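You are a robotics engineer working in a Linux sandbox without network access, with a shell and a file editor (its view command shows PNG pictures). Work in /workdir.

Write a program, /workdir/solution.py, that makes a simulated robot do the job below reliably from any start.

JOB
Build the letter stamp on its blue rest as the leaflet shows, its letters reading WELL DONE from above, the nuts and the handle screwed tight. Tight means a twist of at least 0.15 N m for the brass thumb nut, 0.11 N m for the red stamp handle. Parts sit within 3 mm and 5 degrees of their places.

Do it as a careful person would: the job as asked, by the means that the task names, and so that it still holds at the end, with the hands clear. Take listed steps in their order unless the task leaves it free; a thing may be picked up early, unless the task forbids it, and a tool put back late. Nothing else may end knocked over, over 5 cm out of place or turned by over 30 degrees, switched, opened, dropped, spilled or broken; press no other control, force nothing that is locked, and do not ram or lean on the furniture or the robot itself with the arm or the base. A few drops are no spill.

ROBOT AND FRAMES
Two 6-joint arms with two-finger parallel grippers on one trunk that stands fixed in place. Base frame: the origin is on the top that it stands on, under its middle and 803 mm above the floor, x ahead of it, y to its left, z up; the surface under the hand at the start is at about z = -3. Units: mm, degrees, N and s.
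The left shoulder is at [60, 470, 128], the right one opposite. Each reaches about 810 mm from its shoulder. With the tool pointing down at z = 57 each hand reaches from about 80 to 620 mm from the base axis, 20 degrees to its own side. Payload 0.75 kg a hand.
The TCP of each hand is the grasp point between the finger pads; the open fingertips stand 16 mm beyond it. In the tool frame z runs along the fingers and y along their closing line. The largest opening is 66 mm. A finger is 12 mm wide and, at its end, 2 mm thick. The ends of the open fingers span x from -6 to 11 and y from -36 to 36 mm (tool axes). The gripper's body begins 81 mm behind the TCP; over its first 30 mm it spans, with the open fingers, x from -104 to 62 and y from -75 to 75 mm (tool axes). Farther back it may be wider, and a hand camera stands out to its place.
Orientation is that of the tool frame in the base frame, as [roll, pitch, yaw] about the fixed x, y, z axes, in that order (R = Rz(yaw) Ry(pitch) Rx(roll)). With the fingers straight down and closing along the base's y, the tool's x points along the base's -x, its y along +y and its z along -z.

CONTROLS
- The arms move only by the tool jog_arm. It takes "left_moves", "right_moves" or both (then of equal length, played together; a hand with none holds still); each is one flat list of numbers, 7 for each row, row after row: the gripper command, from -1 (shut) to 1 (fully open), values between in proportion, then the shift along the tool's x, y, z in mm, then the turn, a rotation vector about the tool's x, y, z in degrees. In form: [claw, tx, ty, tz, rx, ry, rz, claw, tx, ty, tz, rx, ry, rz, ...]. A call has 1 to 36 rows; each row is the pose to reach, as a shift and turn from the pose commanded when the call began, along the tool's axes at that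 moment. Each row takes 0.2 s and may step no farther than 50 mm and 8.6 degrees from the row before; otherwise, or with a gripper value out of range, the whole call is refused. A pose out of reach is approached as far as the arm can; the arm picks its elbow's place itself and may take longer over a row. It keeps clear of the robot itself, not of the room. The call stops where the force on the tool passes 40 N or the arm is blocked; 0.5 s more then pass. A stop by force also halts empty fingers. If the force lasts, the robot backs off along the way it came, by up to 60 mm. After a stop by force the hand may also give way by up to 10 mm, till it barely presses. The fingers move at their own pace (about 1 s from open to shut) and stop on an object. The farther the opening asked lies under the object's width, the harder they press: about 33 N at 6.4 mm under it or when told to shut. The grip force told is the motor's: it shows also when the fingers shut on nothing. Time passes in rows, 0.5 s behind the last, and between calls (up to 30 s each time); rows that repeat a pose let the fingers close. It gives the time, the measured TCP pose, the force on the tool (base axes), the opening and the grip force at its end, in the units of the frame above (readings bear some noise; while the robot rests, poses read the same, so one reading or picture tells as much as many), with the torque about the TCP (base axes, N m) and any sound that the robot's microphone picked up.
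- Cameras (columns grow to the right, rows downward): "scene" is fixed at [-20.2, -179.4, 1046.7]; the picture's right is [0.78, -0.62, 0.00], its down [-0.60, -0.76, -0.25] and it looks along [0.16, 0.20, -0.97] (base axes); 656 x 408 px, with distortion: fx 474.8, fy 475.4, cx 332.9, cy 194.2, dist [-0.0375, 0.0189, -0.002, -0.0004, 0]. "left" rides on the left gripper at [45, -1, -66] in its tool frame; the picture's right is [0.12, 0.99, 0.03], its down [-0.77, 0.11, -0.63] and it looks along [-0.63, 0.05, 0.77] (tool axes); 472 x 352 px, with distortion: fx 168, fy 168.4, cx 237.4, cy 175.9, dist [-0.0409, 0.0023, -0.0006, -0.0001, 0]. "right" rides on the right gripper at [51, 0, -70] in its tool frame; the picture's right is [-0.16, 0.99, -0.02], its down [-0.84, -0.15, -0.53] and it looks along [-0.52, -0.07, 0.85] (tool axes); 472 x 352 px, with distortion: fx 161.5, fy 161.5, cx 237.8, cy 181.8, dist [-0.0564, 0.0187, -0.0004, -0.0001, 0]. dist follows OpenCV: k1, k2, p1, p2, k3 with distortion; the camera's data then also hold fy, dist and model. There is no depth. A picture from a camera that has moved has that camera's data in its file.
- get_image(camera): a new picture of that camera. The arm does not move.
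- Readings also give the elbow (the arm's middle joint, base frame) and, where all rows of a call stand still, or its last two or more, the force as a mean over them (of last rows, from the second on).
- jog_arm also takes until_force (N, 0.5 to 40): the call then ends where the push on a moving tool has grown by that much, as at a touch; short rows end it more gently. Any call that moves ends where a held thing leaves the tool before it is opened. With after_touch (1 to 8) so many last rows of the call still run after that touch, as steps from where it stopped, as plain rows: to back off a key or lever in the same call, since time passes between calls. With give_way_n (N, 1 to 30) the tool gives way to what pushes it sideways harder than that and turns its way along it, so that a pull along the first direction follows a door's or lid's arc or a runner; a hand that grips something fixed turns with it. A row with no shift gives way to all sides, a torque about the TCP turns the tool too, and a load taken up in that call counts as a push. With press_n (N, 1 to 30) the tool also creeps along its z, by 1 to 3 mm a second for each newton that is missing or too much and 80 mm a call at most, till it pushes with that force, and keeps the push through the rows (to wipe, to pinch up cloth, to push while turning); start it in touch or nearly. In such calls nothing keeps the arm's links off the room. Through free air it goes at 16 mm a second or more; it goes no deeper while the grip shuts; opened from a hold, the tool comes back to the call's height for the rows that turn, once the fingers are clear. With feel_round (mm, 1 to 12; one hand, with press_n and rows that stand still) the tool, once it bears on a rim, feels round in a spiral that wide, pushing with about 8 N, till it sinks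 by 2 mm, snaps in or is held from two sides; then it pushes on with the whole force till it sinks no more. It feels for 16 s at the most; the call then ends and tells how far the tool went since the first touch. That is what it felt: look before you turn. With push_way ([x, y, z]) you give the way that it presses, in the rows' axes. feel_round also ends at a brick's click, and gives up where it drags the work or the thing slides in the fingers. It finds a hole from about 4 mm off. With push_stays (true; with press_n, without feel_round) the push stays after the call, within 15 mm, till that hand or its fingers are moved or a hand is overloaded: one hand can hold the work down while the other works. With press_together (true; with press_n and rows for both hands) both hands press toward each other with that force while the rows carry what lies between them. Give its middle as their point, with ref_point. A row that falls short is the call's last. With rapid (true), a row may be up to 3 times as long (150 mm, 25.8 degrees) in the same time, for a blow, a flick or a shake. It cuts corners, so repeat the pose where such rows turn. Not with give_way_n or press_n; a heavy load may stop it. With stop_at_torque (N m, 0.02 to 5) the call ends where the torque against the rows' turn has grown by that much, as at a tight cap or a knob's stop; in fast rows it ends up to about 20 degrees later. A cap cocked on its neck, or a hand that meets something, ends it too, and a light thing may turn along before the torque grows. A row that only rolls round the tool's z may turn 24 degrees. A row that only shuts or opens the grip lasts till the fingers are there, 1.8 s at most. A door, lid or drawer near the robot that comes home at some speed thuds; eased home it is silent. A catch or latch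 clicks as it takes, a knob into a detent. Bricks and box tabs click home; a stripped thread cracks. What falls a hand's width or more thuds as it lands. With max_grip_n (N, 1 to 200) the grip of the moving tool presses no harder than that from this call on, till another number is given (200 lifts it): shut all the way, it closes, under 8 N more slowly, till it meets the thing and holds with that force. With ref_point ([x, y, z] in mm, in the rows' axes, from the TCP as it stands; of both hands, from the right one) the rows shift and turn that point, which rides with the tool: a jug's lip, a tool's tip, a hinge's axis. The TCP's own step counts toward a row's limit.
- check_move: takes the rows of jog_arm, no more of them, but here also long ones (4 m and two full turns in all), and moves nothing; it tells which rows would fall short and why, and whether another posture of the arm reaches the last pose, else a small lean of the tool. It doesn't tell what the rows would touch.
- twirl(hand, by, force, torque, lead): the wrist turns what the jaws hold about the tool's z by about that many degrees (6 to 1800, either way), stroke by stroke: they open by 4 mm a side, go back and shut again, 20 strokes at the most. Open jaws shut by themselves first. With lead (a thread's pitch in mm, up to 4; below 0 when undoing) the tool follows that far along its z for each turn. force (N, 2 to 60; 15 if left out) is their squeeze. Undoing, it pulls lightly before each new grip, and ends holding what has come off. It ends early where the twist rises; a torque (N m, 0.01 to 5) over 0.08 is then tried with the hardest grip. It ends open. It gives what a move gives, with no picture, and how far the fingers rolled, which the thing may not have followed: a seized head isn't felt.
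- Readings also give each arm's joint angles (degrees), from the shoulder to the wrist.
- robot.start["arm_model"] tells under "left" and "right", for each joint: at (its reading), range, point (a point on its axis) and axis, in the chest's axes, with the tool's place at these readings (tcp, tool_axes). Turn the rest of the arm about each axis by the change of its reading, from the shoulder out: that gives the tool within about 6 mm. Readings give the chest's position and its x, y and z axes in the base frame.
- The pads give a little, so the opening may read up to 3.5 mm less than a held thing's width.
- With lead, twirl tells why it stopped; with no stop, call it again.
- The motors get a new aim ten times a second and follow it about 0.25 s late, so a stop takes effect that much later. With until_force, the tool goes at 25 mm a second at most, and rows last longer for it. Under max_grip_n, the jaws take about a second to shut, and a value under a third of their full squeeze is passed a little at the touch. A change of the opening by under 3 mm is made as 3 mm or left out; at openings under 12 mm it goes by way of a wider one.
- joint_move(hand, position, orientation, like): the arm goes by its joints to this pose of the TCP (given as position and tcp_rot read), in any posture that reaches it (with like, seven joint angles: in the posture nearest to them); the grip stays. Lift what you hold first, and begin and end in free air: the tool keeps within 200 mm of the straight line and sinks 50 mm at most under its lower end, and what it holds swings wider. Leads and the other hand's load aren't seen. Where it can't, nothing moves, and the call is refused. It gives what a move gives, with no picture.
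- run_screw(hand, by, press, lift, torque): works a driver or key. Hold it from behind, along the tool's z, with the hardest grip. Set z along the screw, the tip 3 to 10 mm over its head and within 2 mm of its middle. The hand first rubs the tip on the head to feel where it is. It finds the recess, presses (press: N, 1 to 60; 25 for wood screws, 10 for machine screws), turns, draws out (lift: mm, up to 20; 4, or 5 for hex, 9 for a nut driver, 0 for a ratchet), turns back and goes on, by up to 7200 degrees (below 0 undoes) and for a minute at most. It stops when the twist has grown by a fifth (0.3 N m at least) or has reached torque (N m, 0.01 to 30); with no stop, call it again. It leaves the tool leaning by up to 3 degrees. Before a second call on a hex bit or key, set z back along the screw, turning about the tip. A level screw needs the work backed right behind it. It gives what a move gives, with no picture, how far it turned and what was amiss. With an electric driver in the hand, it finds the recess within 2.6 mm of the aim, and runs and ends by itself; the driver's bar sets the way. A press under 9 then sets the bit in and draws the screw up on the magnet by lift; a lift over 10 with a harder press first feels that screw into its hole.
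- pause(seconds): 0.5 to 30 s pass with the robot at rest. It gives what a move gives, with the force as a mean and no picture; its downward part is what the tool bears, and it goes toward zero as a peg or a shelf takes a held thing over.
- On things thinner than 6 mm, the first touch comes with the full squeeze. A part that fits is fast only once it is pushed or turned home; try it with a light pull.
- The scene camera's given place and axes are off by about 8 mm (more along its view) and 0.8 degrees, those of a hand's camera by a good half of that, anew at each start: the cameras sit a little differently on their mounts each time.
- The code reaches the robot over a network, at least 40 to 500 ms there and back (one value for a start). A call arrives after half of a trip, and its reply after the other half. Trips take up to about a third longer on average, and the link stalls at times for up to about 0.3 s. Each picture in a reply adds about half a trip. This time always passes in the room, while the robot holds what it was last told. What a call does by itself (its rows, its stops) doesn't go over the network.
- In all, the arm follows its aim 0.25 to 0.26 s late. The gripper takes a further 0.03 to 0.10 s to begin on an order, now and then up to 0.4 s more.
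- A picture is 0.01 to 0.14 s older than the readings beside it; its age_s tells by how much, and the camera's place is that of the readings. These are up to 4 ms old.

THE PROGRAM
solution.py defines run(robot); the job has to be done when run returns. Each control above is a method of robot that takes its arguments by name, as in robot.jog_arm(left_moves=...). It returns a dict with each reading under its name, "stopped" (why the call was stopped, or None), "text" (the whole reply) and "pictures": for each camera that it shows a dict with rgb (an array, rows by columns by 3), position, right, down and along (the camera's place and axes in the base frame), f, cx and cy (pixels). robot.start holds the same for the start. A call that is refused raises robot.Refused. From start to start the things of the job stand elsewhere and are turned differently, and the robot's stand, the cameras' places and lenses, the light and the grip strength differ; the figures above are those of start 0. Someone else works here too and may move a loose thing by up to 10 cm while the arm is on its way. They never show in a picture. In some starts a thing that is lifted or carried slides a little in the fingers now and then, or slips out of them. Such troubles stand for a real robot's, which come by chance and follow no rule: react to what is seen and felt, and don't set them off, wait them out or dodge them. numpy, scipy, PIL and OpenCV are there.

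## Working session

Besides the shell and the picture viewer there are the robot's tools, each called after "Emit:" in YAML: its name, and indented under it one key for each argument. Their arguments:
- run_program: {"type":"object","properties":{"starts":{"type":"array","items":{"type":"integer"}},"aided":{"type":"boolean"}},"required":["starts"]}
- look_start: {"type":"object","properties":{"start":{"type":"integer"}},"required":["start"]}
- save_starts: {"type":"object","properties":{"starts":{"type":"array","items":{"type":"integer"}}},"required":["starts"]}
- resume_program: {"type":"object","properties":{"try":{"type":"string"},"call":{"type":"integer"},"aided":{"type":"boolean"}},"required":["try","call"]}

Start 0 reads:
clock: 0.0
left_position: [284.2, 210.2, 306.0]
left_tcp_rot: [179.4, -0.5, 179.9]
left_ft_force: [0.8, 0.5, 0.0]
left_moment: [-0.05, 0.02, 0.0]
left_width: 66.0
left_grasp_force: 0.0
left_joint angles: [49.1, -0.7, 0.0, 75.8, 0.1, 105.7, 49.0]
left_elbow: [97.0, 428.2, 429.1]
right_position: [287.7, -17.9, 232.1]
right_tcp_rot: [-179.0, -0.5, -179.8]
right_ft_force: [0.2, -0.2, -1.1]
right_moment: [0.05, 0.0, 0.0]
right_width: 66.0
right_grasp_force: 0.1
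right_joint angles: [63.2, 36.6, 0.0, 34.2, 0.1, 110.3, 63.0]
right_elbow: [161.9, -266.8, 333.1]
chest position: [0.0, 0.2, 128.1]
chest axes: [[1.0, 0.0, 0.0], [0.0, 1.0, 0.0], [0.0, 0.0, 1.0]]
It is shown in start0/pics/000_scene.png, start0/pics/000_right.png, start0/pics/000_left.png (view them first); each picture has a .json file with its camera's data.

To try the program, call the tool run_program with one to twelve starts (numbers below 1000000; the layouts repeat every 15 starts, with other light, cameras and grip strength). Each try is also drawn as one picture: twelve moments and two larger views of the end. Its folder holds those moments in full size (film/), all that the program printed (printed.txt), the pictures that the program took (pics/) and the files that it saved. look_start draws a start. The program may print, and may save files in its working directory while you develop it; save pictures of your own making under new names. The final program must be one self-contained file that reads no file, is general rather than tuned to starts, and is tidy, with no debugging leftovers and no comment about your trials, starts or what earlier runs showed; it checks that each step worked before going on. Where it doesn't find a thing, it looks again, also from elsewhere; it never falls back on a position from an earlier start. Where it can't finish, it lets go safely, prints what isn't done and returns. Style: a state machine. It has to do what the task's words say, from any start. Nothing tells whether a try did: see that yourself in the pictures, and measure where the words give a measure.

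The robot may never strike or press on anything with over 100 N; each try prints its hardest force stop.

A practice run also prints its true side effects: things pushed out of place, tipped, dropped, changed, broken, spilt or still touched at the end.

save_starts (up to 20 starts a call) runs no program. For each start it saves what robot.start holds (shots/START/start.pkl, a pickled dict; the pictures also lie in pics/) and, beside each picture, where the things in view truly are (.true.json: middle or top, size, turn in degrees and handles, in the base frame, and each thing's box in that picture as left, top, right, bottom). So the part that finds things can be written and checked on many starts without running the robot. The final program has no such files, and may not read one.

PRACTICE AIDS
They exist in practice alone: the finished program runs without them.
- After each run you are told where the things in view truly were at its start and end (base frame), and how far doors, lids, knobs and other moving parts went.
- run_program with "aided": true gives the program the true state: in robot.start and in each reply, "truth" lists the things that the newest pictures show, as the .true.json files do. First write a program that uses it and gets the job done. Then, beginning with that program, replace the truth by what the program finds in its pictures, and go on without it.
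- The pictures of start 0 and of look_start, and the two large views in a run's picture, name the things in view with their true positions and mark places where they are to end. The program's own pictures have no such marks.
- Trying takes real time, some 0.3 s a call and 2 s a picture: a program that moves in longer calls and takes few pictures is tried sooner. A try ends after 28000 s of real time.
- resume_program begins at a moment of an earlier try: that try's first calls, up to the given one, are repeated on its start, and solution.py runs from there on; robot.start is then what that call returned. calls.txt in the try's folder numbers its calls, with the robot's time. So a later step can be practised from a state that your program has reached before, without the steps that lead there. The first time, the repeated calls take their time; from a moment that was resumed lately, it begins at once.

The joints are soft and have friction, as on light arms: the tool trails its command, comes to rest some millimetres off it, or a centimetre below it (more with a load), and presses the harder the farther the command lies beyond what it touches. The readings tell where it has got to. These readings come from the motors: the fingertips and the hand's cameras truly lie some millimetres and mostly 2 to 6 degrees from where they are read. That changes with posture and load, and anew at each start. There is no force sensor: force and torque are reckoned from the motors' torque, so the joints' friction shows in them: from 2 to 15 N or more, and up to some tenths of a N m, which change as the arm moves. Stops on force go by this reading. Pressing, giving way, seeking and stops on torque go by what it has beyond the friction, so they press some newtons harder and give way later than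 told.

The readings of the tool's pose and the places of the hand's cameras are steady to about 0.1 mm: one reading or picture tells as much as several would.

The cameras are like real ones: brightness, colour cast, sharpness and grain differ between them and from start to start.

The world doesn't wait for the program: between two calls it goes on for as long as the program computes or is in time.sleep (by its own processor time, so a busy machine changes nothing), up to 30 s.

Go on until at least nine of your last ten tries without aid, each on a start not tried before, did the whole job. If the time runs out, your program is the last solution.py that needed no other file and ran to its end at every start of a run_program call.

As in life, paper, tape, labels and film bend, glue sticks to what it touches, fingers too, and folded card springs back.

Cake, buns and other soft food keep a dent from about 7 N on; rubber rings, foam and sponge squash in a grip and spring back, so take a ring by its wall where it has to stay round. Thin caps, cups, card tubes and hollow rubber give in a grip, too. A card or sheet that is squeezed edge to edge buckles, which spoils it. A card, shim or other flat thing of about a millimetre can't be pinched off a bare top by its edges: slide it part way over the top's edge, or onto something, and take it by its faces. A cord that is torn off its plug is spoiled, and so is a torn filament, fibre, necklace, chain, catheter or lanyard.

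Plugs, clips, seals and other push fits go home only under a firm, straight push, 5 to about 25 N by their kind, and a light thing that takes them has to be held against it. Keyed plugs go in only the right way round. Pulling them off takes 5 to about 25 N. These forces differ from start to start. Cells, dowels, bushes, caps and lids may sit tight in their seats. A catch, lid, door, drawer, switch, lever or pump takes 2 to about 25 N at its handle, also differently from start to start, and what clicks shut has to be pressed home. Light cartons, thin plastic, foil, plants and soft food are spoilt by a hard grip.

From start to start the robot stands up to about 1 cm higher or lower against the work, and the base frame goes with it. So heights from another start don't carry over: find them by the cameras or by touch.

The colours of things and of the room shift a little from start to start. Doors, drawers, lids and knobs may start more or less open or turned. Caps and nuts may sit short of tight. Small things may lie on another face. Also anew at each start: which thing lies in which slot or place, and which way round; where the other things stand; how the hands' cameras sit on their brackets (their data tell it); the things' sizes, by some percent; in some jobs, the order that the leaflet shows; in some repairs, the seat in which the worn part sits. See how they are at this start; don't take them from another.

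```bash
cd /workdir; ls -laR . | head -50; cat start0/pics/*.json; nproc; free -g; python3 -V
```

```text
.:
total 16
drwxr-xr-x  4 agent agent 4096 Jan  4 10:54 .
drwxr-xr-x 22 root  root  4096 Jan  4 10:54 ..
drwxr-xr-x  2 agent agent 4096 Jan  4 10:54 pics
drwxr-xr-x  3 agent agent 4096 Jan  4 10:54 start0

./pics:
total 8
drwxr-xr-x 2 agent agent 4096 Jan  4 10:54 .
drwxr-xr-x 4 agent agent 4096 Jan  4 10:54 ..

./start0:
total 12
drwxr-xr-x 3 agent agent 4096 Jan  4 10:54 .
drwxr-xr-x 4 agent agent 4096 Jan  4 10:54 ..
drwxr-xr-x 2 agent agent 4096 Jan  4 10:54 pics

./start0/pics:
total 872
drwxr-xr-x 2 agent agent   4096 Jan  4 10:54 .
drwxr-xr-x 3 agent agent   4096 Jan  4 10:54 ..
-rw-r--r-- 1 agent agent    274 Jan  1  1970 000_left.json
-rw-r--r-- 1 agent agent 220301 Jan  1  1970 000_left.png
-rw-r--r-- 1 agent agent    274 Jan  1  1970 000_right.json
-rw-r--r-- 1 agent agent 238531 Jan  1  1970 000_right.png
-rw-r--r-- 1 agent agent    276 Jan  1  1970 000_scene.json
-rw-r--r-- 1 agent agent 409463 Jan  1  1970 000_scene.png
{"position": [239.3, 208.7, 372.9], "right": [-0.1175, 0.9929, -0.017], "down": [0.7709, 0.102, 0.6288], "along": [0.6261, 0.0607, -0.7774], "f": 168.0, "cx": 237.4, "cy": 175.9, "fy": 168.4, "dist": [-0.0409, 0.0023, -0.0006, -0.0001, 0], "model": "radial", "age_s": 0.039}{"position": [238.3, -14.7, 303.5], "right": [0.1565, 0.9876, 0.0008], "down": [0.842, -0.1339, 0.5226], "along": [0.5161, -0.081, -0.8527], "f": 161.5, "cx": 237.8, "cy": 181.8, "fy": 161.5, "dist": [-0.0564, 0.0187, -0.0004, -0.0001, 0], "model": "radial", "age_s": 0.017}{"position": [-20.2, -179.4, 1046.7], "right": [0.7812, -0.6242, 0.0], "down": [-0.6044, -0.7564, -0.2501], "along": [0.1561, 0.1954, -0.9682], "f": 474.8, "cx": 332.9, "cy": 194.2, "fy": 475.4, "dist":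 [-0.0375, 0.0189, -0.002, -0.0004, 0], "model": "radial", "age_s": 0.042}2
               total        used        free      shared  buff/cache   available
Mem:               3           0           3           0           0           3
Swap:              0           0           0
Python 3.13.15
```

View /workdir/start0/pics/000_scene.png

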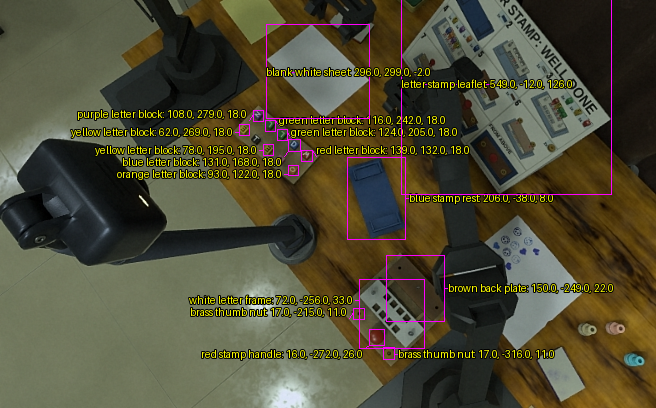

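View /workdir/start0/pics/000_right.png

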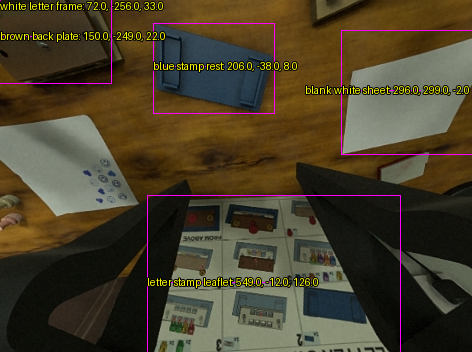

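View /workdir/start0/pics/000_left.png

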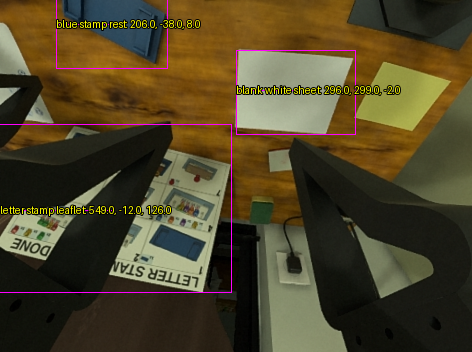

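Emit:
save_starts:
  starts: [0,1,2,3,4,5,6,7,8,9,10,11,12,13,14,15,16,17,18,19]

```text
shots/0: start.pkl, pics/000_scene.true.json, pics/000_right.true.json, pics/000_left.true.json
shots/1: start.pkl, pics/000_scene.true.json, pics/000_right.true.json, pics/000_left.true.json
shots/2: start.pkl, pics/000_scene.true.json, pics/000_right.true.json, pics/000_left.true.json
shots/3: start.pkl, pics/000_scene.true.json, pics/000_right.true.json, pics/000_left.true.json
shots/4: start.pkl, pics/000_scene.true.json, pics/000_right.true.json, pics/000_left.true.json
shots/5: start.pkl, pics/000_scene.true.json, pics/000_right.true.json, pics/000_left.true.json
shots/6: start.pkl, pics/000_scene.true.json, pics/000_right.true.json, pics/000_left.true.json
shots/7: start.pkl, pics/000_scene.true.json, pics/000_right.true.json, pics/000_left.true.json
shots/8: start.pkl, pics/000_scene.true.json, pics/000_right.true.json, pics/000_left.true.json
shots/9: start.pkl, pics/000_scene.true.json, pics/000_right.true.json, pics/000_left.true.json
shots/10: start.pkl, pics/000_scene.true.json, pics/000_right.true.json, pics/000_left.true.json
shots/11: start.pkl, pics/000_scene.true.json, pics/000_right.true.json, pics/000_left.true.json
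shots/12: start.pkl, pics/000_scene.true.json, pics/000_right.true.json, pics/000_left.true.json
shots/13: start.pkl, pics/000_scene.true.json, pics/000_right.true.json, pics/000_left.true.json
shots/14: start.pkl, pics/000_scene.true.json, pics/000_right.true.json, pics/000_left.true.json
shots/15: start.pkl, pics/000_scene.true.json, pics/000_right.true.json, pics/000_left.true.json
shots/16: start.pkl, pics/000_scene.true.json, pics/000_right.true.json, pics/000_left.true.json
shots/17: start.pkl, pics/000_scene.true.json, pics/000_right.true.json, pics/000_left.true.json
shots/18: start.pkl, pics/000_scene.true.json, pics/000_right.true.json, pics/000_left.true.json
shots/19: start.pkl, pics/000_scene.true.json, pics/000_right.true.json, pics/000_left.true.json
```

Emit:
look_start:
  start: 1

```text
clock: 0.0
left_position: [352.8, 415.3, 263.3]
left_tcp_rot: [179.6, -0.5, -179.8]
left_ft_force: [-0.2, 1.0, -0.2]
left_moment: [-0.01, 0.02, 0.02]
left_width: 65.9
left_grasp_force: 0.0
left_joint angles: [10.8, -11.0, 0.0, 95.4, -0.3, 96.2, 10.9]
left_elbow: [61.0, 470.0, 434.1]
right_position: [287.4, -28.5, 207.2]
right_tcp_rot: [-179.3, -0.5, -179.7]
right_ft_force: [-0.4, -0.3, 0.0]
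right_moment: [0.01, -0.02, 0.01]
right_width: 65.9
right_grasp_force: 0.2
right_joint angles: [62.7, 30.7, 0.0, 49.5, 0.2, 100.8, 62.4]
right_elbow: [153.8, -289.2, 355.9]
chest position: [-0.0, 0.1, 127.9]
chest axes: [[1.0, 0.0001, 0.0], [-0.0001, 1.0, 0.0], [0.0, 0.0, 1.0]]
pictures: runs/002_start1/pics/000_scene.png, runs/002_start1/pics/000_right.png, runs/002_start1/pics/000_left.png
```

```bash
cd /workdir; cat shots/0/pics/000_scene.true.json; echo; python3 -c "
import pickle
d=pickle.load(open('shots/0/start.pkl','rb'))
for k,v in d.items():
    if k=='pictures':
        for c,p in v.items():
            print(c,{a:(b.shape if a=='rgb' else b) for a,b in p.items()})
    else: print(k,v)
"; ls shots/0/pics; pip list 2>/dev/null
```

```text
{"time_s": 0.0, "things": [{"name": "blue stamp rest", "centre": [206.0, -38.0, 8.0], "size": [173.0, 83.0, 21.0], "yaw": -110.0, "tilt": 0, "foot_top_z": [-3.0, 18.0], "box": [347, 157, 405, 239]}, {"name": "white letter frame", "centre": [72.0, -256.0, 33.0], "size": [141.0, 54.0, 37.0], "yaw": 94.0, "tilt": 0, "foot_top_z": [14.0, 51.0], "box": [359, 279, 424, 348]}, {"name": "red letter block", "centre": [139.0, 132.0, 18.0], "size": [17.0, 17.0, 24.0], "yaw": 102.0, "tilt": 0, "foot_top_z": [6.0, 30.0], "box": [301, 150, 312, 161]}, {"name": "yellow letter block", "centre": [78.0, 195.0, 18.0], "size": [17.0, 17.0, 24.0], "yaw": 102.0, "tilt": 0, "foot_top_z": [6.0, 30.0], "box": [263, 144, 273, 155]}, {"name": "green letter block", "centre": [124.0, 205.0, 18.0], "size": [17.0, 17.0, 24.0], "yaw": 102.0, "tilt": 0, "foot_top_z": [6.0, 30.0], "box": [277, 129, 287, 140]}, {"name": "green letter block", "centre": [116.0, 242.0, 18.0], "size": [17.0, 17.0, 24.0], "yaw": 108.0, "tilt": 0, "foot_top_z": [6.0, 30.0], "box":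 [265, 120, 275, 131]}, {"name": "blue letter block", "centre": [131.0, 168.0, 18.0], "size": [17.0, 17.0, 24.0], "yaw": -75.0, "tilt": 0, "foot_top_z": [6.0, 30.0], "box": [288, 139, 300, 151]}, {"name": "orange letter block", "centre": [93.0, 122.0, 18.0], "size": [17.0, 17.0, 24.0], "yaw": 18.0, "tilt": 0, "foot_top_z": [6.0, 30.0], "box": [288, 165, 298, 175]}, {"name": "purple letter block", "centre": [108.0, 279.0, 18.0], "size": [17.0, 17.0, 24.0], "yaw": -168.0, "tilt": 0, "foot_top_z": [6.0, 30.0], "box": [253, 110, 263, 121]}, {"name": "yellow letter block", "centre": [62.0, 269.0, 18.0], "size": [17.0, 17.0, 24.0], "yaw": 102.0, "tilt": 0, "foot_top_z": [6.0, 30.0], "box": [239, 124, 249, 135]}, {"name": "brown back plate", "centre": [150.0, -249.0, 22.0], "size": [141.0, 53.0, 16.0], "yaw": 94.0, "tilt": 0, "foot_top_z": [14.0, 30.0], "box": [386, 255, 444, 321]}, {"name": "brass thumb nut", "centre": [17.0, -215.0, 11.0], "size": [23.0, 21.0, 12.0], "yaw": -69.0, "tilt": 0, "foot_top_z": [5.0, 17.0], "box": [353, 308, 364, 319]}, {"name": "brass thumb nut", "centre": [17.0, -316.0, 11.0], "size": [23.0, 21.0, 12.0], "yaw": 168.0, "tilt": 0, "foot_top_z": [5.0, 17.0], "box": [383, 347, 394, 359]}, {"name": "red stamp handle", "centre": [16.0, -272.0, 26.0], "size": [31.0, 31.0, 41.0], "yaw": 123.0, "tilt": 0, "foot_top_z": [5.0, 46.0], "box": [369, 329, 384, 345]}, {"name": "letter stamp leaflet", "centre": [549.0, -12.0, 126.0], "size": [408.0, 187.0, 258.0], "yaw": -96.0, "tilt": 0, "foot_top_z": [-3.0, 255.0], "box": [401, -24, 611, 194]}, {"name": "blank white sheet", "centre": [296.0, 299.0, -2.0], "corners": [[379.0, 200.0, -2.0], [361.0, 410.0, -2.0], [213.0, 397.0, 0.0], [231.0, 188.0, 1.0]], "top_z": 1.0, "own_corners": [[213.0, 397.0, 0.0], [231.0,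 188.0, 1.0], [379.0, 200.0, -2.0], [361.0, 410.0, -2.0]], "lies_open": 1.0, "box": [266, 24, 369, 118]}]}
stopped None
text clock: 0.0
left_position: [284.2, 210.2, 306.0]
left_tcp_rot: [179.4, -0.5, 179.9]
left_ft_force: [0.8, 0.5, 0.0]
left_moment: [-0.05, 0.02, 0.0]
left_width: 66.0
left_grasp_force: 0.0
left_joint angles: [49.1, -0.7, 0.0, 75.8, 0.1, 105.7, 49.0]
left_elbow: [97.0, 428.2, 429.1]
right_position: [287.7, -17.9, 232.1]
right_tcp_rot: [-179.0, -0.5, -179.8]
right_ft_force: [0.2, -0.2, -1.1]
right_moment: [0.05, 0.0, 0.0]
right_width: 66.0
right_grasp_force: 0.1
right_joint angles: [63.2, 36.6, 0.0, 34.2, 0.1, 110.3, 63.0]
right_elbow: [161.9, -266.8, 333.1]
chest position: [0.0, 0.2, 128.1]
chest axes: [[1.0, 0.0, 0.0], [0.0, 1.0, 0.0], [0.0, 0.0, 1.0]]
clock 0.0
left_position [284.2, 210.2, 306.0]
left_tcp_rot [179.4, -0.5, 179.9]
left_ft_force [0.8, 0.5, 0.0]
left_moment [-0.05, 0.02, 0.0]
left_width 66.0
left_grasp_force 0.0
left_joint angles [49.1, -0.7, 0.0, 75.8, 0.1, 105.7, 49.0]
left_elbow [97.0, 428.2, 429.1]
right_position [287.7, -17.9, 232.1]
right_tcp_rot [-179.0, -0.5, -179.8]
right_ft_force [0.2, -0.2, -1.1]
right_moment [0.05, 0.0, 0.0]
right_width 66.0
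right_grasp_force 0.1
right_joint angles [63.2, 36.6, 0.0, 34.2, 0.1, 110.3, 63.0]
right_elbow [161.9, -266.8, 333.1]
chest position [0.0, 0.2, 128.1]
chest axes [[1.0, 0.0, 0.0], [0.0, 1.0, 0.0], [0.0, 0.0, 1.0]]
scene {'position': array([ -20.2, -179.4, 1046.7]), 'right': array([ 0.7812, -0.6242,  0.    ]), 'down': array([-0.6044, -0.7564, -0.2501]), 'along': array([ 0.1561,  0.1954, -0.9682]), 'f': 474.8, 'cx': 332.9, 'cy': 194.2, 'fy': 475.4, 'dist': array([-0.0375,  0.0189, -0.002 , -0.0004,  0.    ]), 'model': 'radial', 'age_s': 0.042, 'rgb': (408, 656, 3)}
right {'position': array([238.3, -14.7, 303.5]), 'right': array([1.565e-01, 9.876e-01, 8.000e-04]), 'down': array([ 0.842 , -0.1339,  0.5226]), 'along': array([ 0.5161, -0.081 , -0.8527]), 'f': 161.5, 'cx': 237.8, 'cy': 181.8, 'fy': 161.5, 'dist': array([-0.0564,  0.0187, -0.0004, -0.0001,  0.    ]), 'model': 'radial', 'age_s': 0.017, 'rgb': (352, 472, 3)}
left {'position': array([239.3, 208.7, 372.9]), 'right': array([-0.1175,  0.9929, -0.017 ]), 'down': array([0.7709, 0.102 , 0.6288]), 'along': array([ 0.6261,  0.0607, -0.7774]), 'f': 168.0, 'cx': 237.4, 'cy': 175.9, 'fy': 168.4, 'dist': array([-0.0409,  0.0023, -0.0006, -0.0001,  0.    ]), 'model': 'radial', 'age_s': 0.039, 'rgb': (352, 472, 3)}
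arm_model {'left': {'at': [49.14, -0.69, 0.0, 75.82, 0.07, 105.7, 48.99], 'range': [[-175.0, 175.0], [-104.0, 70.0], [0.0, 0.0], [2.0, 178.0], [-175.0, 175.0], [-105.0, 126.0], [-175.0, 175.0]], 'point': [[60.0, 470.0, -48.0], [60.0, 470.0, 0.0], [60.0, 470.0, 0.0], [96.6, 427.7, 300.7], [223.1, 281.5, 352.1], [286.3, 208.4, 377.7], [285.2, 209.5, 273.0]], 'axis': [[0.0, 0.0, -1.0], [0.7563, 0.6542, 0.0], [0.0, 0.0, 0.0], [0.7563, 0.6542, 0.0], [-0.6323, 0.7309, -0.2567], [0.7565, 0.654, -0.0011], [0.0102, -0.0101, 0.9999]], 'slides': [False, False, False, False, False, False, False], 'tcp': [284.3, 210.4, 178.0], 'tool_axes': [[-1.0, 0.002, 0.0095], [0.0021, 0.9999, 0.0101], [-0.0094, 0.0101, -0.9999]]}, 'right': {'at': [63.24, 36.65, 0.0, 34.17, 0.07, 110.29, 62.99], 'range': [[-175.0, 175.0], [-104.0, 70.0], [0.0, 0.0], [2.0, 178.0], [-175.0, 175.0], [-105.0, 126.0], [-175.0, 175.0]], 'point': [[60.0, -470.0, -48.0], [60.0, -470.0, 0.0], [60.0, -470.0, 0.0], [162.1, -267.4, 205.2], [247.2, -98.8, 270.9], [289.7, -14.4, 303.8], [288.7, -16.2, 199.0]], 'axis': [[0.0, 0.0, 1.0], [-0.8929, 0.4502, 0.0], [0.0, 0.0, 0.0], [-0.8929, 0.4502, 0.0], [0.4252, 0.8433, 0.3286], [-0.8931, 0.4499, 0.0011], [-0.0096, -0.0167, -0.9998]], 'slides': [False, False, False, False, False, False, False], 'tcp': [287.8, -17.8, 104.1], 'tool_axes': [[-1.0, -0.0039, 0.0089], [-0.004, 0.9999, -0.0167], [-0.0088, -0.0167, -0.9998]]}}
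000_left.json
000_left.png
000_left.true.json
000_right.json
000_right.png
000_right.true.json
000_scene.json
000_scene.png
000_scene.true.json
```

View /workdir/runs/002_start1/pics/000_scene.png

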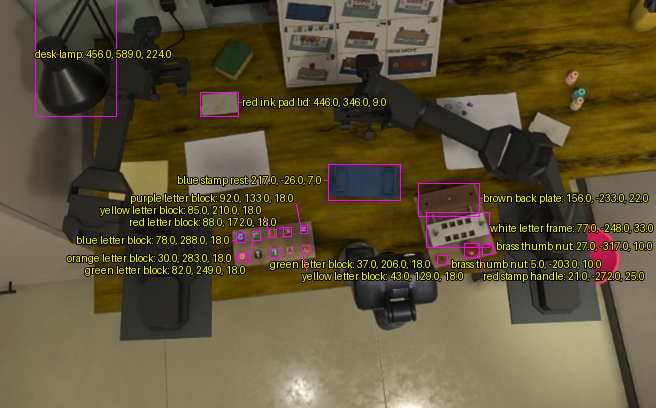

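```bash
cd /workdir; mkdir -p v; python3 -c "
import cv2,numpy as np, scipy
print(cv2.__version__, np.__version__, scipy.__version__)
ims=[cv2.imread(f'shots/{i}/pics/000_scene.png') for i in range(20)]
print([i.shape for i in ims])
for k in range(3):
    sub=[cv2.putText(cv2.resize(ims[i],(656,408)),str(i),(5,25),0,0.8,(255,255,255),2) for i in range(k*6,k*6+6)]
    cv2.imwrite(f'v/m{k}.png',np.vstack([np.hstack(sub[j*2:j*2+2]) for j in range(3)]))
"
python3 - <<'E'
import json,pickle,numpy as np
for i in range(20):
    d=pickle.load(open(f'shots/{i}/start.pkl','rb'))
    t=json.load(open(f'shots/{i}/pics/000_scene.true.json'))['things']
    p=d['pictures']
    print('==',i,'scene',p['scene']['position'],p['scene']['along'],p['scene']['f'],'L',p['left']['f'],p['left']['rgb'].shape,'R',p['right']['f'],d['left_position'],d['right_position'])
    for x in t:
        if x['name'] in('blue stamp rest','white letter frame','brown back plate','brass thumb nut','red stamp handle','letter stamp leaflet'):
            print('   ',x['name'],x['centre'],x['size'],x['yaw'],x['foot_top_z'])
    b=[x for x in t if 'block' in x['name']]
    print('    blocks',len(b),np.mean([x['centre'] for x in b],0).round() if b else None,b[0]['size'] if b else None,[x['name'][:3] for x in b])
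E
```

```text
4.12.0 2.3.5 1.16.1
[(408, 656, 3), (408, 656, 3), (408, 656, 3), (408, 656, 3), (408, 656, 3), (408, 656, 3), (408, 656, 3), (408, 656, 3), (408, 656, 3), (408, 656, 3), (408, 656, 3), (408, 656, 3), (408, 656, 3), (408, 656, 3), (408, 656, 3), (408, 656, 3), (408, 656, 3), (408, 656, 3), (408, 656, 3), (408, 656, 3)]
== 0 scene [ -20.2 -179.4 1046.7] [ 0.1561  0.1954 -0.9682] 474.8 L 168.0 (352, 472, 3) R 161.5 [284.2, 210.2, 306.0] [287.7, -17.9, 232.1]
    blue stamp rest [206.0, -38.0, 8.0] [173.0, 83.0, 21.0] -110.0 [-3.0, 18.0]
    white letter frame [72.0, -256.0, 33.0] [141.0, 54.0, 37.0] 94.0 [14.0, 51.0]
    brown back plate [150.0, -249.0, 22.0] [141.0, 53.0, 16.0] 94.0 [14.0, 30.0]
    brass thumb nut [17.0, -215.0, 11.0] [23.0, 21.0, 12.0] -69.0 [5.0, 17.0]
    brass thumb nut [17.0, -316.0, 11.0] [23.0, 21.0, 12.0] 168.0 [5.0, 17.0]
    red stamp handle [16.0, -272.0, 26.0] [31.0, 31.0, 41.0] 123.0 [5.0, 46.0]
    letter stamp leaflet [549.0, -12.0, 126.0] [408.0, 187.0, 258.0] -96.0 [-3.0, 255.0]
    blocks 8 [106. 202.  18.] [17.0, 17.0, 24.0] ['red', 'yel', 'gre', 'gre', 'blu', 'ora', 'pur', 'yel']
== 1 scene [-199.5   79.8 1358. ] [ 0.2708 -0.0099 -0.9626] 555.5 L 160.8 (352, 472, 3) R 170.7 [352.8, 415.3, 263.3] [287.4, -28.5, 207.2]
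    blue stamp rest [217.0, -26.0, 7.0] [178.0, 85.0, 21.0] -96.0 [-4.0, 18.0]
    white letter frame [77.0, -248.0, 33.0] [145.0, 56.0, 38.0] 101.0 [14.0, 52.0]
    brown back plate [156.0, -233.0, 22.0] [145.0, 54.0, 16.0] 101.0 [14.0, 30.0]
    brass thumb nut [5.0, -203.0, 10.0] [23.0, 22.0, 13.0] 5.0 [4.0, 17.0]
    brass thumb nut [27.0, -317.0, 10.0] [23.0, 22.0, 13.0] 67.0 [4.0, 17.0]
    red stamp handle [21.0, -272.0, 25.0] [32.0, 32.0, 43.0] 81.0 [4.0, 47.0]
    blocks 8 [ 67. 209.  18.] [17.0, 17.0, 25.0] ['red', 'yel', 'gre', 'gre', 'blu', 'ora', 'pur', 'yel']
== 2 scene [ -23.7 -313.2 1036.8] [ 0.2212  0.2616 -0.9395] 489.6 L 169.5 (352, 472, 3) R 165.3 [306.0, 372.9, 248.6] [395.1, -470.5, 202.8]
    blue stamp rest [155.0, -11.0, 9.0] [173.0, 83.0, 21.0] -80.0 [-2.0, 19.0]
    white letter frame [108.0, -255.0, 33.0] [141.0, 54.0, 37.0] 86.0 [15.0, 52.0]
    brown back plate [194.0, -262.0, 23.0] [141.0, 53.0, 16.0] 82.0 [15.0, 31.0]
    brass thumb nut [52.0, -195.0, 12.0] [23.0, 21.0, 12.0] -77.0 [6.0, 18.0]
    brass thumb nut [46.0, -321.0, 12.0] [23.0, 21.0, 12.0] 143.0 [6.0, 18.0]
    red stamp handle [48.0, -251.0, 26.0] [31.0, 31.0, 41.0] 4.0 [6.0, 47.0]
    blocks 8 [113. 215.  19.] [17.0, 17.0, 24.0] ['red', 'yel', 'gre', 'gre', 'blu', 'ora', 'pur', 'yel']
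== 3 scene [-105.9   88.8 1076.8] [ 2.860e-01  2.000e-04 -9.582e-01] 407.3 L 158.9 (352, 472, 3) R 149.0 [304.9, 373.8, 280.3] [395.1, -469.2, 202.7]
    blue stamp rest [169.0, -11.0, 9.0] [181.0, 87.0, 22.0] -92.0 [-2.0, 20.0]
    white letter frame [104.0, -245.0, 35.0] [148.0, 57.0, 38.0] 84.0 [16.0, 54.0]
    brown back plate [182.0, -260.0, 24.0] [148.0, 55.0, 17.0] 91.0 [16.0, 32.0]
    brass thumb nut [48.0, -183.0, 12.0] [24.0, 22.0, 13.0] 116.0 [6.0, 19.0]
    brass thumb nut [37.0, -308.0, 12.0] [24.0, 22.0, 13.0] 144.0 [6.0, 19.0]
    red stamp handle [17.0, -251.0, 27.0] [32.0, 32.0, 43.0] 155.0 [6.0, 49.0]
    blocks 8 [100. 212.  20.] [18.0, 18.0, 26.0] ['red', 'yel', 'gre', 'gre', 'blu', 'ora', 'pur', 'yel']
== 4 scene [-4.000e-01 -3.900e+02  1.023e+03] [ 0.1021  0.3701 -0.9234] 495.7 L 156.4 (352, 472, 3) R 161.9 [231.8, 348.4, 239.3] [395.4, -470.9, 203.1]
    blue stamp rest [143.0, 28.0, 1.0] [175.0, 84.0, 21.0] -103.0 [-9.0, 11.0]
    white letter frame [89.0, -247.0, 26.0] [143.0, 55.0, 37.0] 100.0 [8.0, 45.0]
    brown back plate [183.0, -229.0, 16.0] [143.0, 53.0, 16.0] -88.0 [8.0, 24.0]
    brass thumb nut [12.0, -223.0, 4.0] [23.0, 22.0, 12.0] 142.0 [-2.0, 11.0]
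    brass thumb nut [32.0, -316.0, 4.0] [23.0, 22.0, 12.0] -5.0 [-2.0, 11.0]
    red stamp handle [34.0, -265.0, 19.0] [31.0, 31.0, 42.0] -174.0 [-2.0, 40.0]
    blocks 8 [ 70. 246.  11.] [17.0, 17.0, 25.0] ['red', 'yel', 'gre', 'gre', 'blu', 'ora', 'pur', 'yel']
== 5 scene [-1.170e+01 -9.000e-01  9.929e+02] [ 0.1403  0.0294 -0.9897] 464.5 L 155.0 (352, 472, 3) R 143.6 [337.2, 247.3, 269.3] [351.1, -33.8, 206.4]
    blue stamp rest [157.0, -57.0, 8.0] [184.0, 88.0, 22.0] -99.0 [-3.0, 19.0]
    white letter frame [74.0, -257.0, 34.0] [150.0, 58.0, 39.0] 90.0 [15.0, 54.0]
    brown back plate [156.0, -267.0, 23.0] [150.0, 56.0, 17.0] 100.0 [15.0, 32.0]
    brass thumb nut [-2.0, -199.0, 11.0] [24.0, 23.0, 13.0] -157.0 [5.0, 18.0]
    brass thumb nut [-1.0, -319.0, 11.0] [24.0, 23.0, 13.0] -112.0 [5.0, 18.0]
    red stamp handle [-2.0, -259.0, 27.0] [33.0, 33.0, 44.0] -37.0 [5.0, 49.0]
    letter stamp leaflet [488.0, -52.0, 123.0] [400.0, 183.0, 253.0] -84.0 [-3.0, 249.0]
    blocks 8 [ 74. 191.  19.] [18.0, 18.0, 26.0] ['red', 'yel', 'gre', 'gre', 'blu', 'ora', 'pur', 'yel']
== 6 scene [ -80.6   86.5 1017.4] [ 0.1312 -0.0262 -0.991 ] 404.2 L 145.2 (352, 472, 3) R 188.2 [272.7, 225.6, 324.4] [350.1, -40.8, 204.9]
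    blue stamp rest [185.0, -26.0, 5.0] [173.0, 83.0, 21.0] -104.0 [-6.0, 15.0]
    white letter frame [86.0, -262.0, 29.0] [141.0, 54.0, 37.0] 94.0 [11.0, 48.0]
    brown back plate [163.0, -263.0, 19.0] [141.0, 53.0, 16.0] -84.0 [11.0, 27.0]
    brass thumb nut [31.0, -216.0, 8.0] [23.0, 21.0, 12.0] -120.0 [2.0, 14.0]
    brass thumb nut [37.0, -327.0, 8.0] [23.0, 21.0, 12.0] 102.0 [2.0, 14.0]
    red stamp handle [30.0, -258.0, 22.0] [31.0, 31.0, 41.0] -129.0 [2.0, 43.0]
    letter stamp leaflet [492.0, -29.0, 117.0] [388.0, 178.0, 245.0] -93.0 [-6.0, 239.0]
    blocks 8 [ 81. 182.  15.] [17.0, 17.0, 24.0] ['red', 'yel', 'gre', 'gre', 'blu', 'ora', 'pur', 'yel']
== 7 scene [-106.4  -96.9 1049.5] [ 0.3194  0.0647 -0.9454] 522.7 L 172.9 (352, 472, 3) R 145.1 [319.8, 342.3, 282.7] [394.7, -470.7, 202.6]
    blue stamp rest [198.0, 14.0, 2.0] [171.0, 82.0, 20.0] -101.0 [-8.0, 13.0]
    white letter frame [60.0, -261.0, 27.0] [140.0, 54.0, 36.0] 88.0 [9.0, 45.0]
    brown back plate [140.0, -258.0, 17.0] [140.0, 52.0, 16.0] 84.0 [9.0, 25.0]
    brass thumb nut [10.0, -188.0, 6.0] [22.0, 21.0, 12.0] 36.0 [0.0, 12.0]
    brass thumb nut [6.0, -286.0, 6.0] [22.0, 21.0, 12.0] 53.0 [0.0, 12.0]
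    red stamp handle [4.0, -244.0, 20.0] [31.0, 31.0, 41.0] 74.0 [0.0, 41.0]
    blocks 8 [117. 228.  13.] [17.0, 17.0, 24.0] ['red', 'yel', 'gre', 'gre', 'blu', 'ora', 'pur', 'yel']
== 8 scene [ -52.7  -76.7 1110.9] [ 0.1718  0.033  -0.9846] 506.7 L 159.9 (352, 472, 3) R 154.3 [312.0, 335.8, 266.6] [395.3, -469.5, 203.1]
    blue stamp rest [190.0, 16.0, 4.0] [170.0, 82.0, 20.0] -70.0 [-6.0, 14.0]
    white letter frame [69.0, -238.0, 28.0] [139.0, 54.0, 36.0] 105.0 [10.0, 46.0]
    brown back plate [141.0, -213.0, 18.0] [139.0, 52.0, 16.0] 107.0 [10.0, 26.0]
    brass thumb nut [-3.0, -200.0, 7.0] [22.0, 21.0, 12.0] 52.0 [1.0, 13.0]
    brass thumb nut [36.0, -317.0, 7.0] [22.0, 21.0, 12.0] -167.0 [1.0, 13.0]
    red stamp handle [12.0, -254.0, 21.0] [31.0, 31.0, 41.0] -16.0 [1.0, 42.0]
    blocks 8 [ 51. 254.  14.] [17.0, 17.0, 24.0] ['red', 'yel', 'gre', 'gre', 'blu', 'ora', 'pur', 'yel']
== 9 scene [-253.4  551.4  685.9] [ 0.5024 -0.5705 -0.6497] 555.5 L 164.7 (352, 472, 3) R 172.1 [313.7, 277.5, 332.7] [351.9, -25.2, 209.0]
    blue stamp rest [170.0, -49.0, 10.0] [177.0, 85.0, 21.0] -92.0 [-1.0, 20.0]
    white letter frame [82.0, -245.0, 35.0] [144.0, 56.0, 38.0] 80.0 [16.0, 54.0]
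    brown back plate [168.0, -261.0, 25.0] [144.0, 54.0, 16.0] 78.0 [16.0, 33.0]
    brass thumb nut [20.0, -173.0, 13.0] [23.0, 22.0, 13.0] 138.0 [7.0, 19.0]
    brass thumb nut [-5.0, -286.0, 13.0] [23.0, 22.0, 13.0] -5.0 [7.0, 19.0]
    red stamp handle [8.0, -229.0, 28.0] [32.0, 32.0, 42.0] -96.0 [7.0, 49.0]
    letter stamp leaflet [542.0, 33.0, 122.0] [388.0, 178.0, 245.0] -97.0 [-1.0, 244.0]
    blocks 8 [142. 171.  20.] [17.0, 17.0, 25.0] ['red', 'yel', 'gre', 'gre', 'blu', 'ora', 'pur', 'yel']
== 10 scene [-139.1  -22.4 1099.2] [ 0.2725  0.0132 -0.9621] 498.9 L 164.0 (352, 472, 3) R 168.1 [249.5, 336.0, 248.4] [395.4, -468.7, 202.7]
    blue stamp rest [144.0, -52.0, 2.0] [176.0, 84.0, 21.0] -93.0 [-9.0, 12.0]
    white letter frame [67.0, -244.0, 27.0] [143.0, 55.0, 37.0] 89.0 [8.0, 46.0]
    brown back plate [169.0, -259.0, 16.0] [143.0, 54.0, 16.0] 101.0 [8.0, 25.0]
    brass thumb nut [11.0, -186.0, 5.0] [23.0, 22.0, 12.0] -157.0 [-1.0, 11.0]
    brass thumb nut [-1.0, -313.0, 5.0] [23.0, 22.0, 12.0] 23.0 [-1.0, 11.0]
    red stamp handle [-3.0, -255.0, 20.0] [32.0, 32.0, 42.0] 167.0 [-1.0, 41.0]
    blocks 8 [100. 207.  12.] [17.0, 17.0, 25.0] ['red', 'yel', 'gre', 'gre', 'blu', 'ora', 'pur', 'yel']
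== 11 scene [-120.9   81.4 1034. ] [ 0.3089  0.021  -0.9509] 425.9 L 153.1 (352, 472, 3) R 161.2 [318.6, 343.2, 325.4] [395.2, -468.8, 202.8]
    blue stamp rest [161.0, -4.0, 5.0] [173.0, 83.0, 21.0] -84.0 [-6.0, 15.0]
    white letter frame [85.0, -243.0, 30.0] [141.0, 55.0, 37.0] 79.0 [11.0, 48.0]
    brown back plate [173.0, -262.0, 19.0] [141.0, 53.0, 16.0] 83.0 [11.0, 27.0]
    brass thumb nut [37.0, -176.0, 8.0] [23.0, 21.0, 12.0] 41.0 [2.0, 14.0]
    brass thumb nut [26.0, -275.0, 8.0] [23.0, 21.0, 12.0] -29.0 [2.0, 14.0]
    red stamp handle [26.0, -232.0, 23.0] [31.0, 31.0, 41.0] 6.0 [2.0, 43.0]
    blocks 8 [ 69. 236.  15.] [17.0, 17.0, 24.0] ['red', 'yel', 'gre', 'gre', 'blu', 'ora', 'pur', 'yel']
== 12 scene [-86.2 573.5 859.2] [ 0.2227 -0.5944 -0.7727] 511.1 L 171.5 (352, 472, 3) R 163.6 [419.5, 353.9, 211.7] [344.1, -76.3, 209.4]
    blue stamp rest [195.0, -54.0, 10.0] [176.0, 84.0, 21.0] -98.0 [0.0, 21.0]
    white letter frame [64.0, -262.0, 35.0] [143.0, 55.0, 37.0] 104.0 [17.0, 54.0]
    brown back plate [143.0, -259.0, 25.0] [143.0, 53.0, 16.0] 99.0 [17.0, 33.0]
    brass thumb nut [-5.0, -213.0, 13.0] [23.0, 22.0, 12.0] 0.0 [7.0, 20.0]
    brass thumb nut [11.0, -327.0, 13.0] [23.0, 22.0, 12.0] -51.0 [7.0, 20.0]
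    red stamp handle [3.0, -270.0, 28.0] [32.0, 32.0, 42.0] 87.0 [7.0, 49.0]
    blocks 8 [111. 202.  21.] [17.0, 17.0, 25.0] ['red', 'yel', 'gre', 'gre', 'blu', 'ora', 'pur', 'yel']
== 13 scene [ -74.7 -158.3 1014.8] [ 0.2536  0.184  -0.9496] 444.2 L 193.2 (352, 472, 3) R 167.4 [392.0, 322.7, 202.5] [350.0, -43.1, 201.0]
    blue stamp rest [202.0, -59.0, 2.0] [182.0, 87.0, 22.0] -103.0 [-9.0, 12.0]
    white letter frame [58.0, -262.0, 28.0] [148.0, 57.0, 39.0] 81.0 [8.0, 47.0]
    brown back plate [144.0, -272.0, 17.0] [148.0, 55.0, 17.0] 92.0 [8.0, 25.0]
    brass thumb nut [5.0, -191.0, 5.0] [24.0, 23.0, 13.0] 68.0 [-1.0, 11.0]
    brass thumb nut [-3.0, -309.0, 5.0] [24.0, 23.0, 13.0] -102.0 [-1.0, 11.0]
    red stamp handle [1.0, -250.0, 20.0] [33.0, 33.0, 44.0] 171.0 [-1.0, 42.0]
    letter stamp leaflet [512.0, -9.0, 116.0] [398.0, 182.0, 251.0] -99.0 [-9.0, 242.0]
    blocks 8 [119. 201.  12.] [18.0, 18.0, 26.0] ['red', 'yel', 'gre', 'gre', 'blu', 'ora', 'pur', 'yel']
== 14 scene [-292.1  115.5 1294. ] [ 0.3377 -0.0738 -0.9384] 578.0 L 174.4 (352, 472, 3) R 177.0 [299.3, 292.2, 316.6] [288.8, -11.3, 227.3]
    blue stamp rest [102.0, -15.0, 6.0] [174.0, 83.0, 21.0] -90.0 [-5.0, 16.0]
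    white letter frame [77.0, -281.0, 31.0] [142.0, 55.0, 37.0] 71.0 [12.0, 49.0]
    brown back plate [166.0, -296.0, 20.0] [142.0, 53.0, 16.0] 84.0 [12.0, 28.0]
    brass thumb nut [5.0, -301.0, 9.0] [23.0, 22.0, 12.0] 129.0 [3.0, 15.0]
    red stamp handle [25.0, -248.0, 23.0] [31.0, 31.0, 42.0] -78.0 [3.0, 44.0]
    letter stamp leaflet [476.0, -9.0, 120.0] [397.0, 182.0, 251.0] -83.0 [-5.0, 246.0]
    blocks 9 [104. 202.  16.] [17.0, 17.0, 25.0] ['red', 'yel', 'gre', 'gre', 'blu', 'ora', 'pur', 'yel', 'pin']
== 15 scene [-399.3 -585.7 1142.8] [ 0.3644  0.4704 -0.8037] 572.3 L 155.7 (352, 472, 3) R 169.4 [282.6, 212.8, 295.3] [347.5, -58.7, 207.5]
    blue stamp rest [206.0, -38.0, 8.0] [173.0, 83.0, 21.0] -110.0 [-3.0, 18.0]
    white letter frame [72.0, -256.0, 33.0] [141.0, 54.0, 37.0] 95.0 [14.0, 51.0]
    brown back plate [150.0, -249.0, 22.0] [141.0, 53.0, 16.0] 95.0 [14.0, 30.0]
    brass thumb nut [17.0, -215.0, 11.0] [23.0, 21.0, 12.0] -69.0 [5.0, 17.0]
    brass thumb nut [17.0, -316.0, 11.0] [23.0, 21.0, 12.0] 168.0 [5.0, 17.0]
    red stamp handle [17.0, -272.0, 26.0] [31.0, 31.0, 41.0] 123.0 [5.0, 46.0]
    letter stamp leaflet [549.0, -12.0, 126.0] [408.0, 187.0, 258.0] -96.0 [-3.0, 255.0]
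    blocks 7 [113. 192.  18.] [17.0, 17.0, 24.0] ['red', 'yel', 'gre', 'gre', 'blu', 'ora', 'pur']
== 16 scene [-160.4   10.4 1018.1] [ 0.3125  0.0329 -0.9493] 429.6 L 222.4 (352, 472, 3) R 169.4 [400.4, 402.1, 237.1] [288.8, 13.0, 207.5]
    blue stamp rest [217.0, -26.0, 7.0] [178.0, 85.0, 21.0] -96.0 [-4.0, 18.0]
    white letter frame [77.0, -248.0, 33.0] [145.0, 56.0, 38.0] 101.0 [14.0, 52.0]
    brown back plate [156.0, -233.0, 22.0] [145.0, 54.0, 16.0] 101.0 [14.0, 30.0]
    brass thumb nut [5.0, -203.0, 10.0] [23.0, 22.0, 13.0] 5.0 [4.0, 17.0]
    brass thumb nut [27.0, -317.0, 10.0] [23.0, 22.0, 13.0] 67.0 [4.0, 17.0]
    red stamp handle [21.0, -272.0, 25.0] [32.0, 32.0, 43.0] 81.0 [4.0, 47.0]
    blocks 8 [ 67. 209.  18.] [17.0, 17.0, 25.0] ['red', 'yel', 'gre', 'gre', 'blu', 'ora', 'pur', 'yel']
== 17 scene [ -10.4  -61.7 1079.5] [ 0.1542  0.0104 -0.988 ] 446.7 L 174.4 (352, 472, 3) R 155.4 [291.7, 300.1, 297.8] [395.0, -470.6, 203.0]
    blue stamp rest [155.0, -11.0, 9.0] [173.0, 83.0, 21.0] -80.0 [-2.0, 19.0]
    white letter frame [108.0, -255.0, 33.0] [141.0, 54.0, 37.0] 86.0 [15.0, 52.0]
    brown back plate [194.0, -262.0, 23.0] [141.0, 53.0, 16.0] 82.0 [15.0, 31.0]
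    brass thumb nut [52.0, -195.0, 12.0] [23.0, 21.0, 12.0] -77.0 [6.0, 18.0]
    brass thumb nut [46.0, -321.0, 12.0] [23.0, 21.0, 12.0] 143.0 [6.0, 18.0]
    red stamp handle [48.0, -251.0, 26.0] [31.0, 31.0, 41.0] 4.0 [6.0, 47.0]
    blocks 8 [113. 215.  19.] [17.0, 17.0, 24.0] ['red', 'yel', 'gre', 'gre', 'blu', 'ora', 'pur', 'yel']
== 18 scene [-224.3 -217.8 1342.5] [ 0.2821  0.2389 -0.9292] 557.0 L 173.3 (352, 472, 3) R 197.4 [284.1, 405.8, 336.5] [288.6, -6.5, 207.9]
    blue stamp rest [169.0, -11.0, 9.0] [181.0, 87.0, 22.0] -92.0 [-2.0, 20.0]
    white letter frame [104.0, -245.0, 35.0] [148.0, 57.0, 38.0] 84.0 [16.0, 54.0]
    brown back plate [182.0, -260.0, 24.0] [148.0, 55.0, 17.0] 91.0 [16.0, 32.0]
    brass thumb nut [48.0, -183.0, 12.0] [24.0, 22.0, 13.0] 116.0 [6.0, 19.0]
    brass thumb nut [37.0, -308.0, 12.0] [24.0, 22.0, 13.0] 144.0 [6.0, 19.0]
    red stamp handle [17.0, -251.0, 27.0] [32.0, 32.0, 43.0] 155.0 [6.0, 49.0]
    letter stamp leaflet [487.0, 5.0, 131.0] [420.0, 193.0, 265.0] -81.0 [-2.0, 263.0]
    blocks 9 [ 97. 207.  20.] [18.0, 18.0, 26.0] ['red', 'yel', 'gre', 'gre', 'blu', 'ora', 'pur', 'yel', 'pin']
== 19 scene [  23.9 -162.7 1020.2] [ 0.1034  0.2044 -0.9734] 427.5 L 163.5 (352, 472, 3) R 161.3 [268.8, 320.0, 226.4] [289.3, 5.8, 200.8]
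    blue stamp rest [143.0, 28.0, 1.0] [175.0, 84.0, 21.0] -103.0 [-9.0, 11.0]
    white letter frame [89.0, -247.0, 26.0] [143.0, 55.0, 37.0] 100.0 [8.0, 45.0]
    brown back plate [183.0, -229.0, 16.0] [143.0, 53.0, 16.0] -88.0 [8.0, 24.0]
    brass thumb nut [12.0, -223.0, 4.0] [23.0, 22.0, 12.0] 142.0 [-2.0, 11.0]
    brass thumb nut [32.0, -316.0, 4.0] [23.0, 22.0, 12.0] -5.0 [-2.0, 11.0]
    red stamp handle [34.0, -265.0, 19.0] [31.0, 31.0, 42.0] -174.0 [-2.0, 40.0]
    letter stamp leaflet [549.0, -10.0, 114.0] [392.0, 180.0, 248.0] -92.0 [-9.0, 238.0]
    blocks 8 [ 70. 246.  11.] [17.0, 17.0, 25.0] ['red', 'yel', 'gre', 'gre', 'blu', 'ora', 'pur', 'yel']
```

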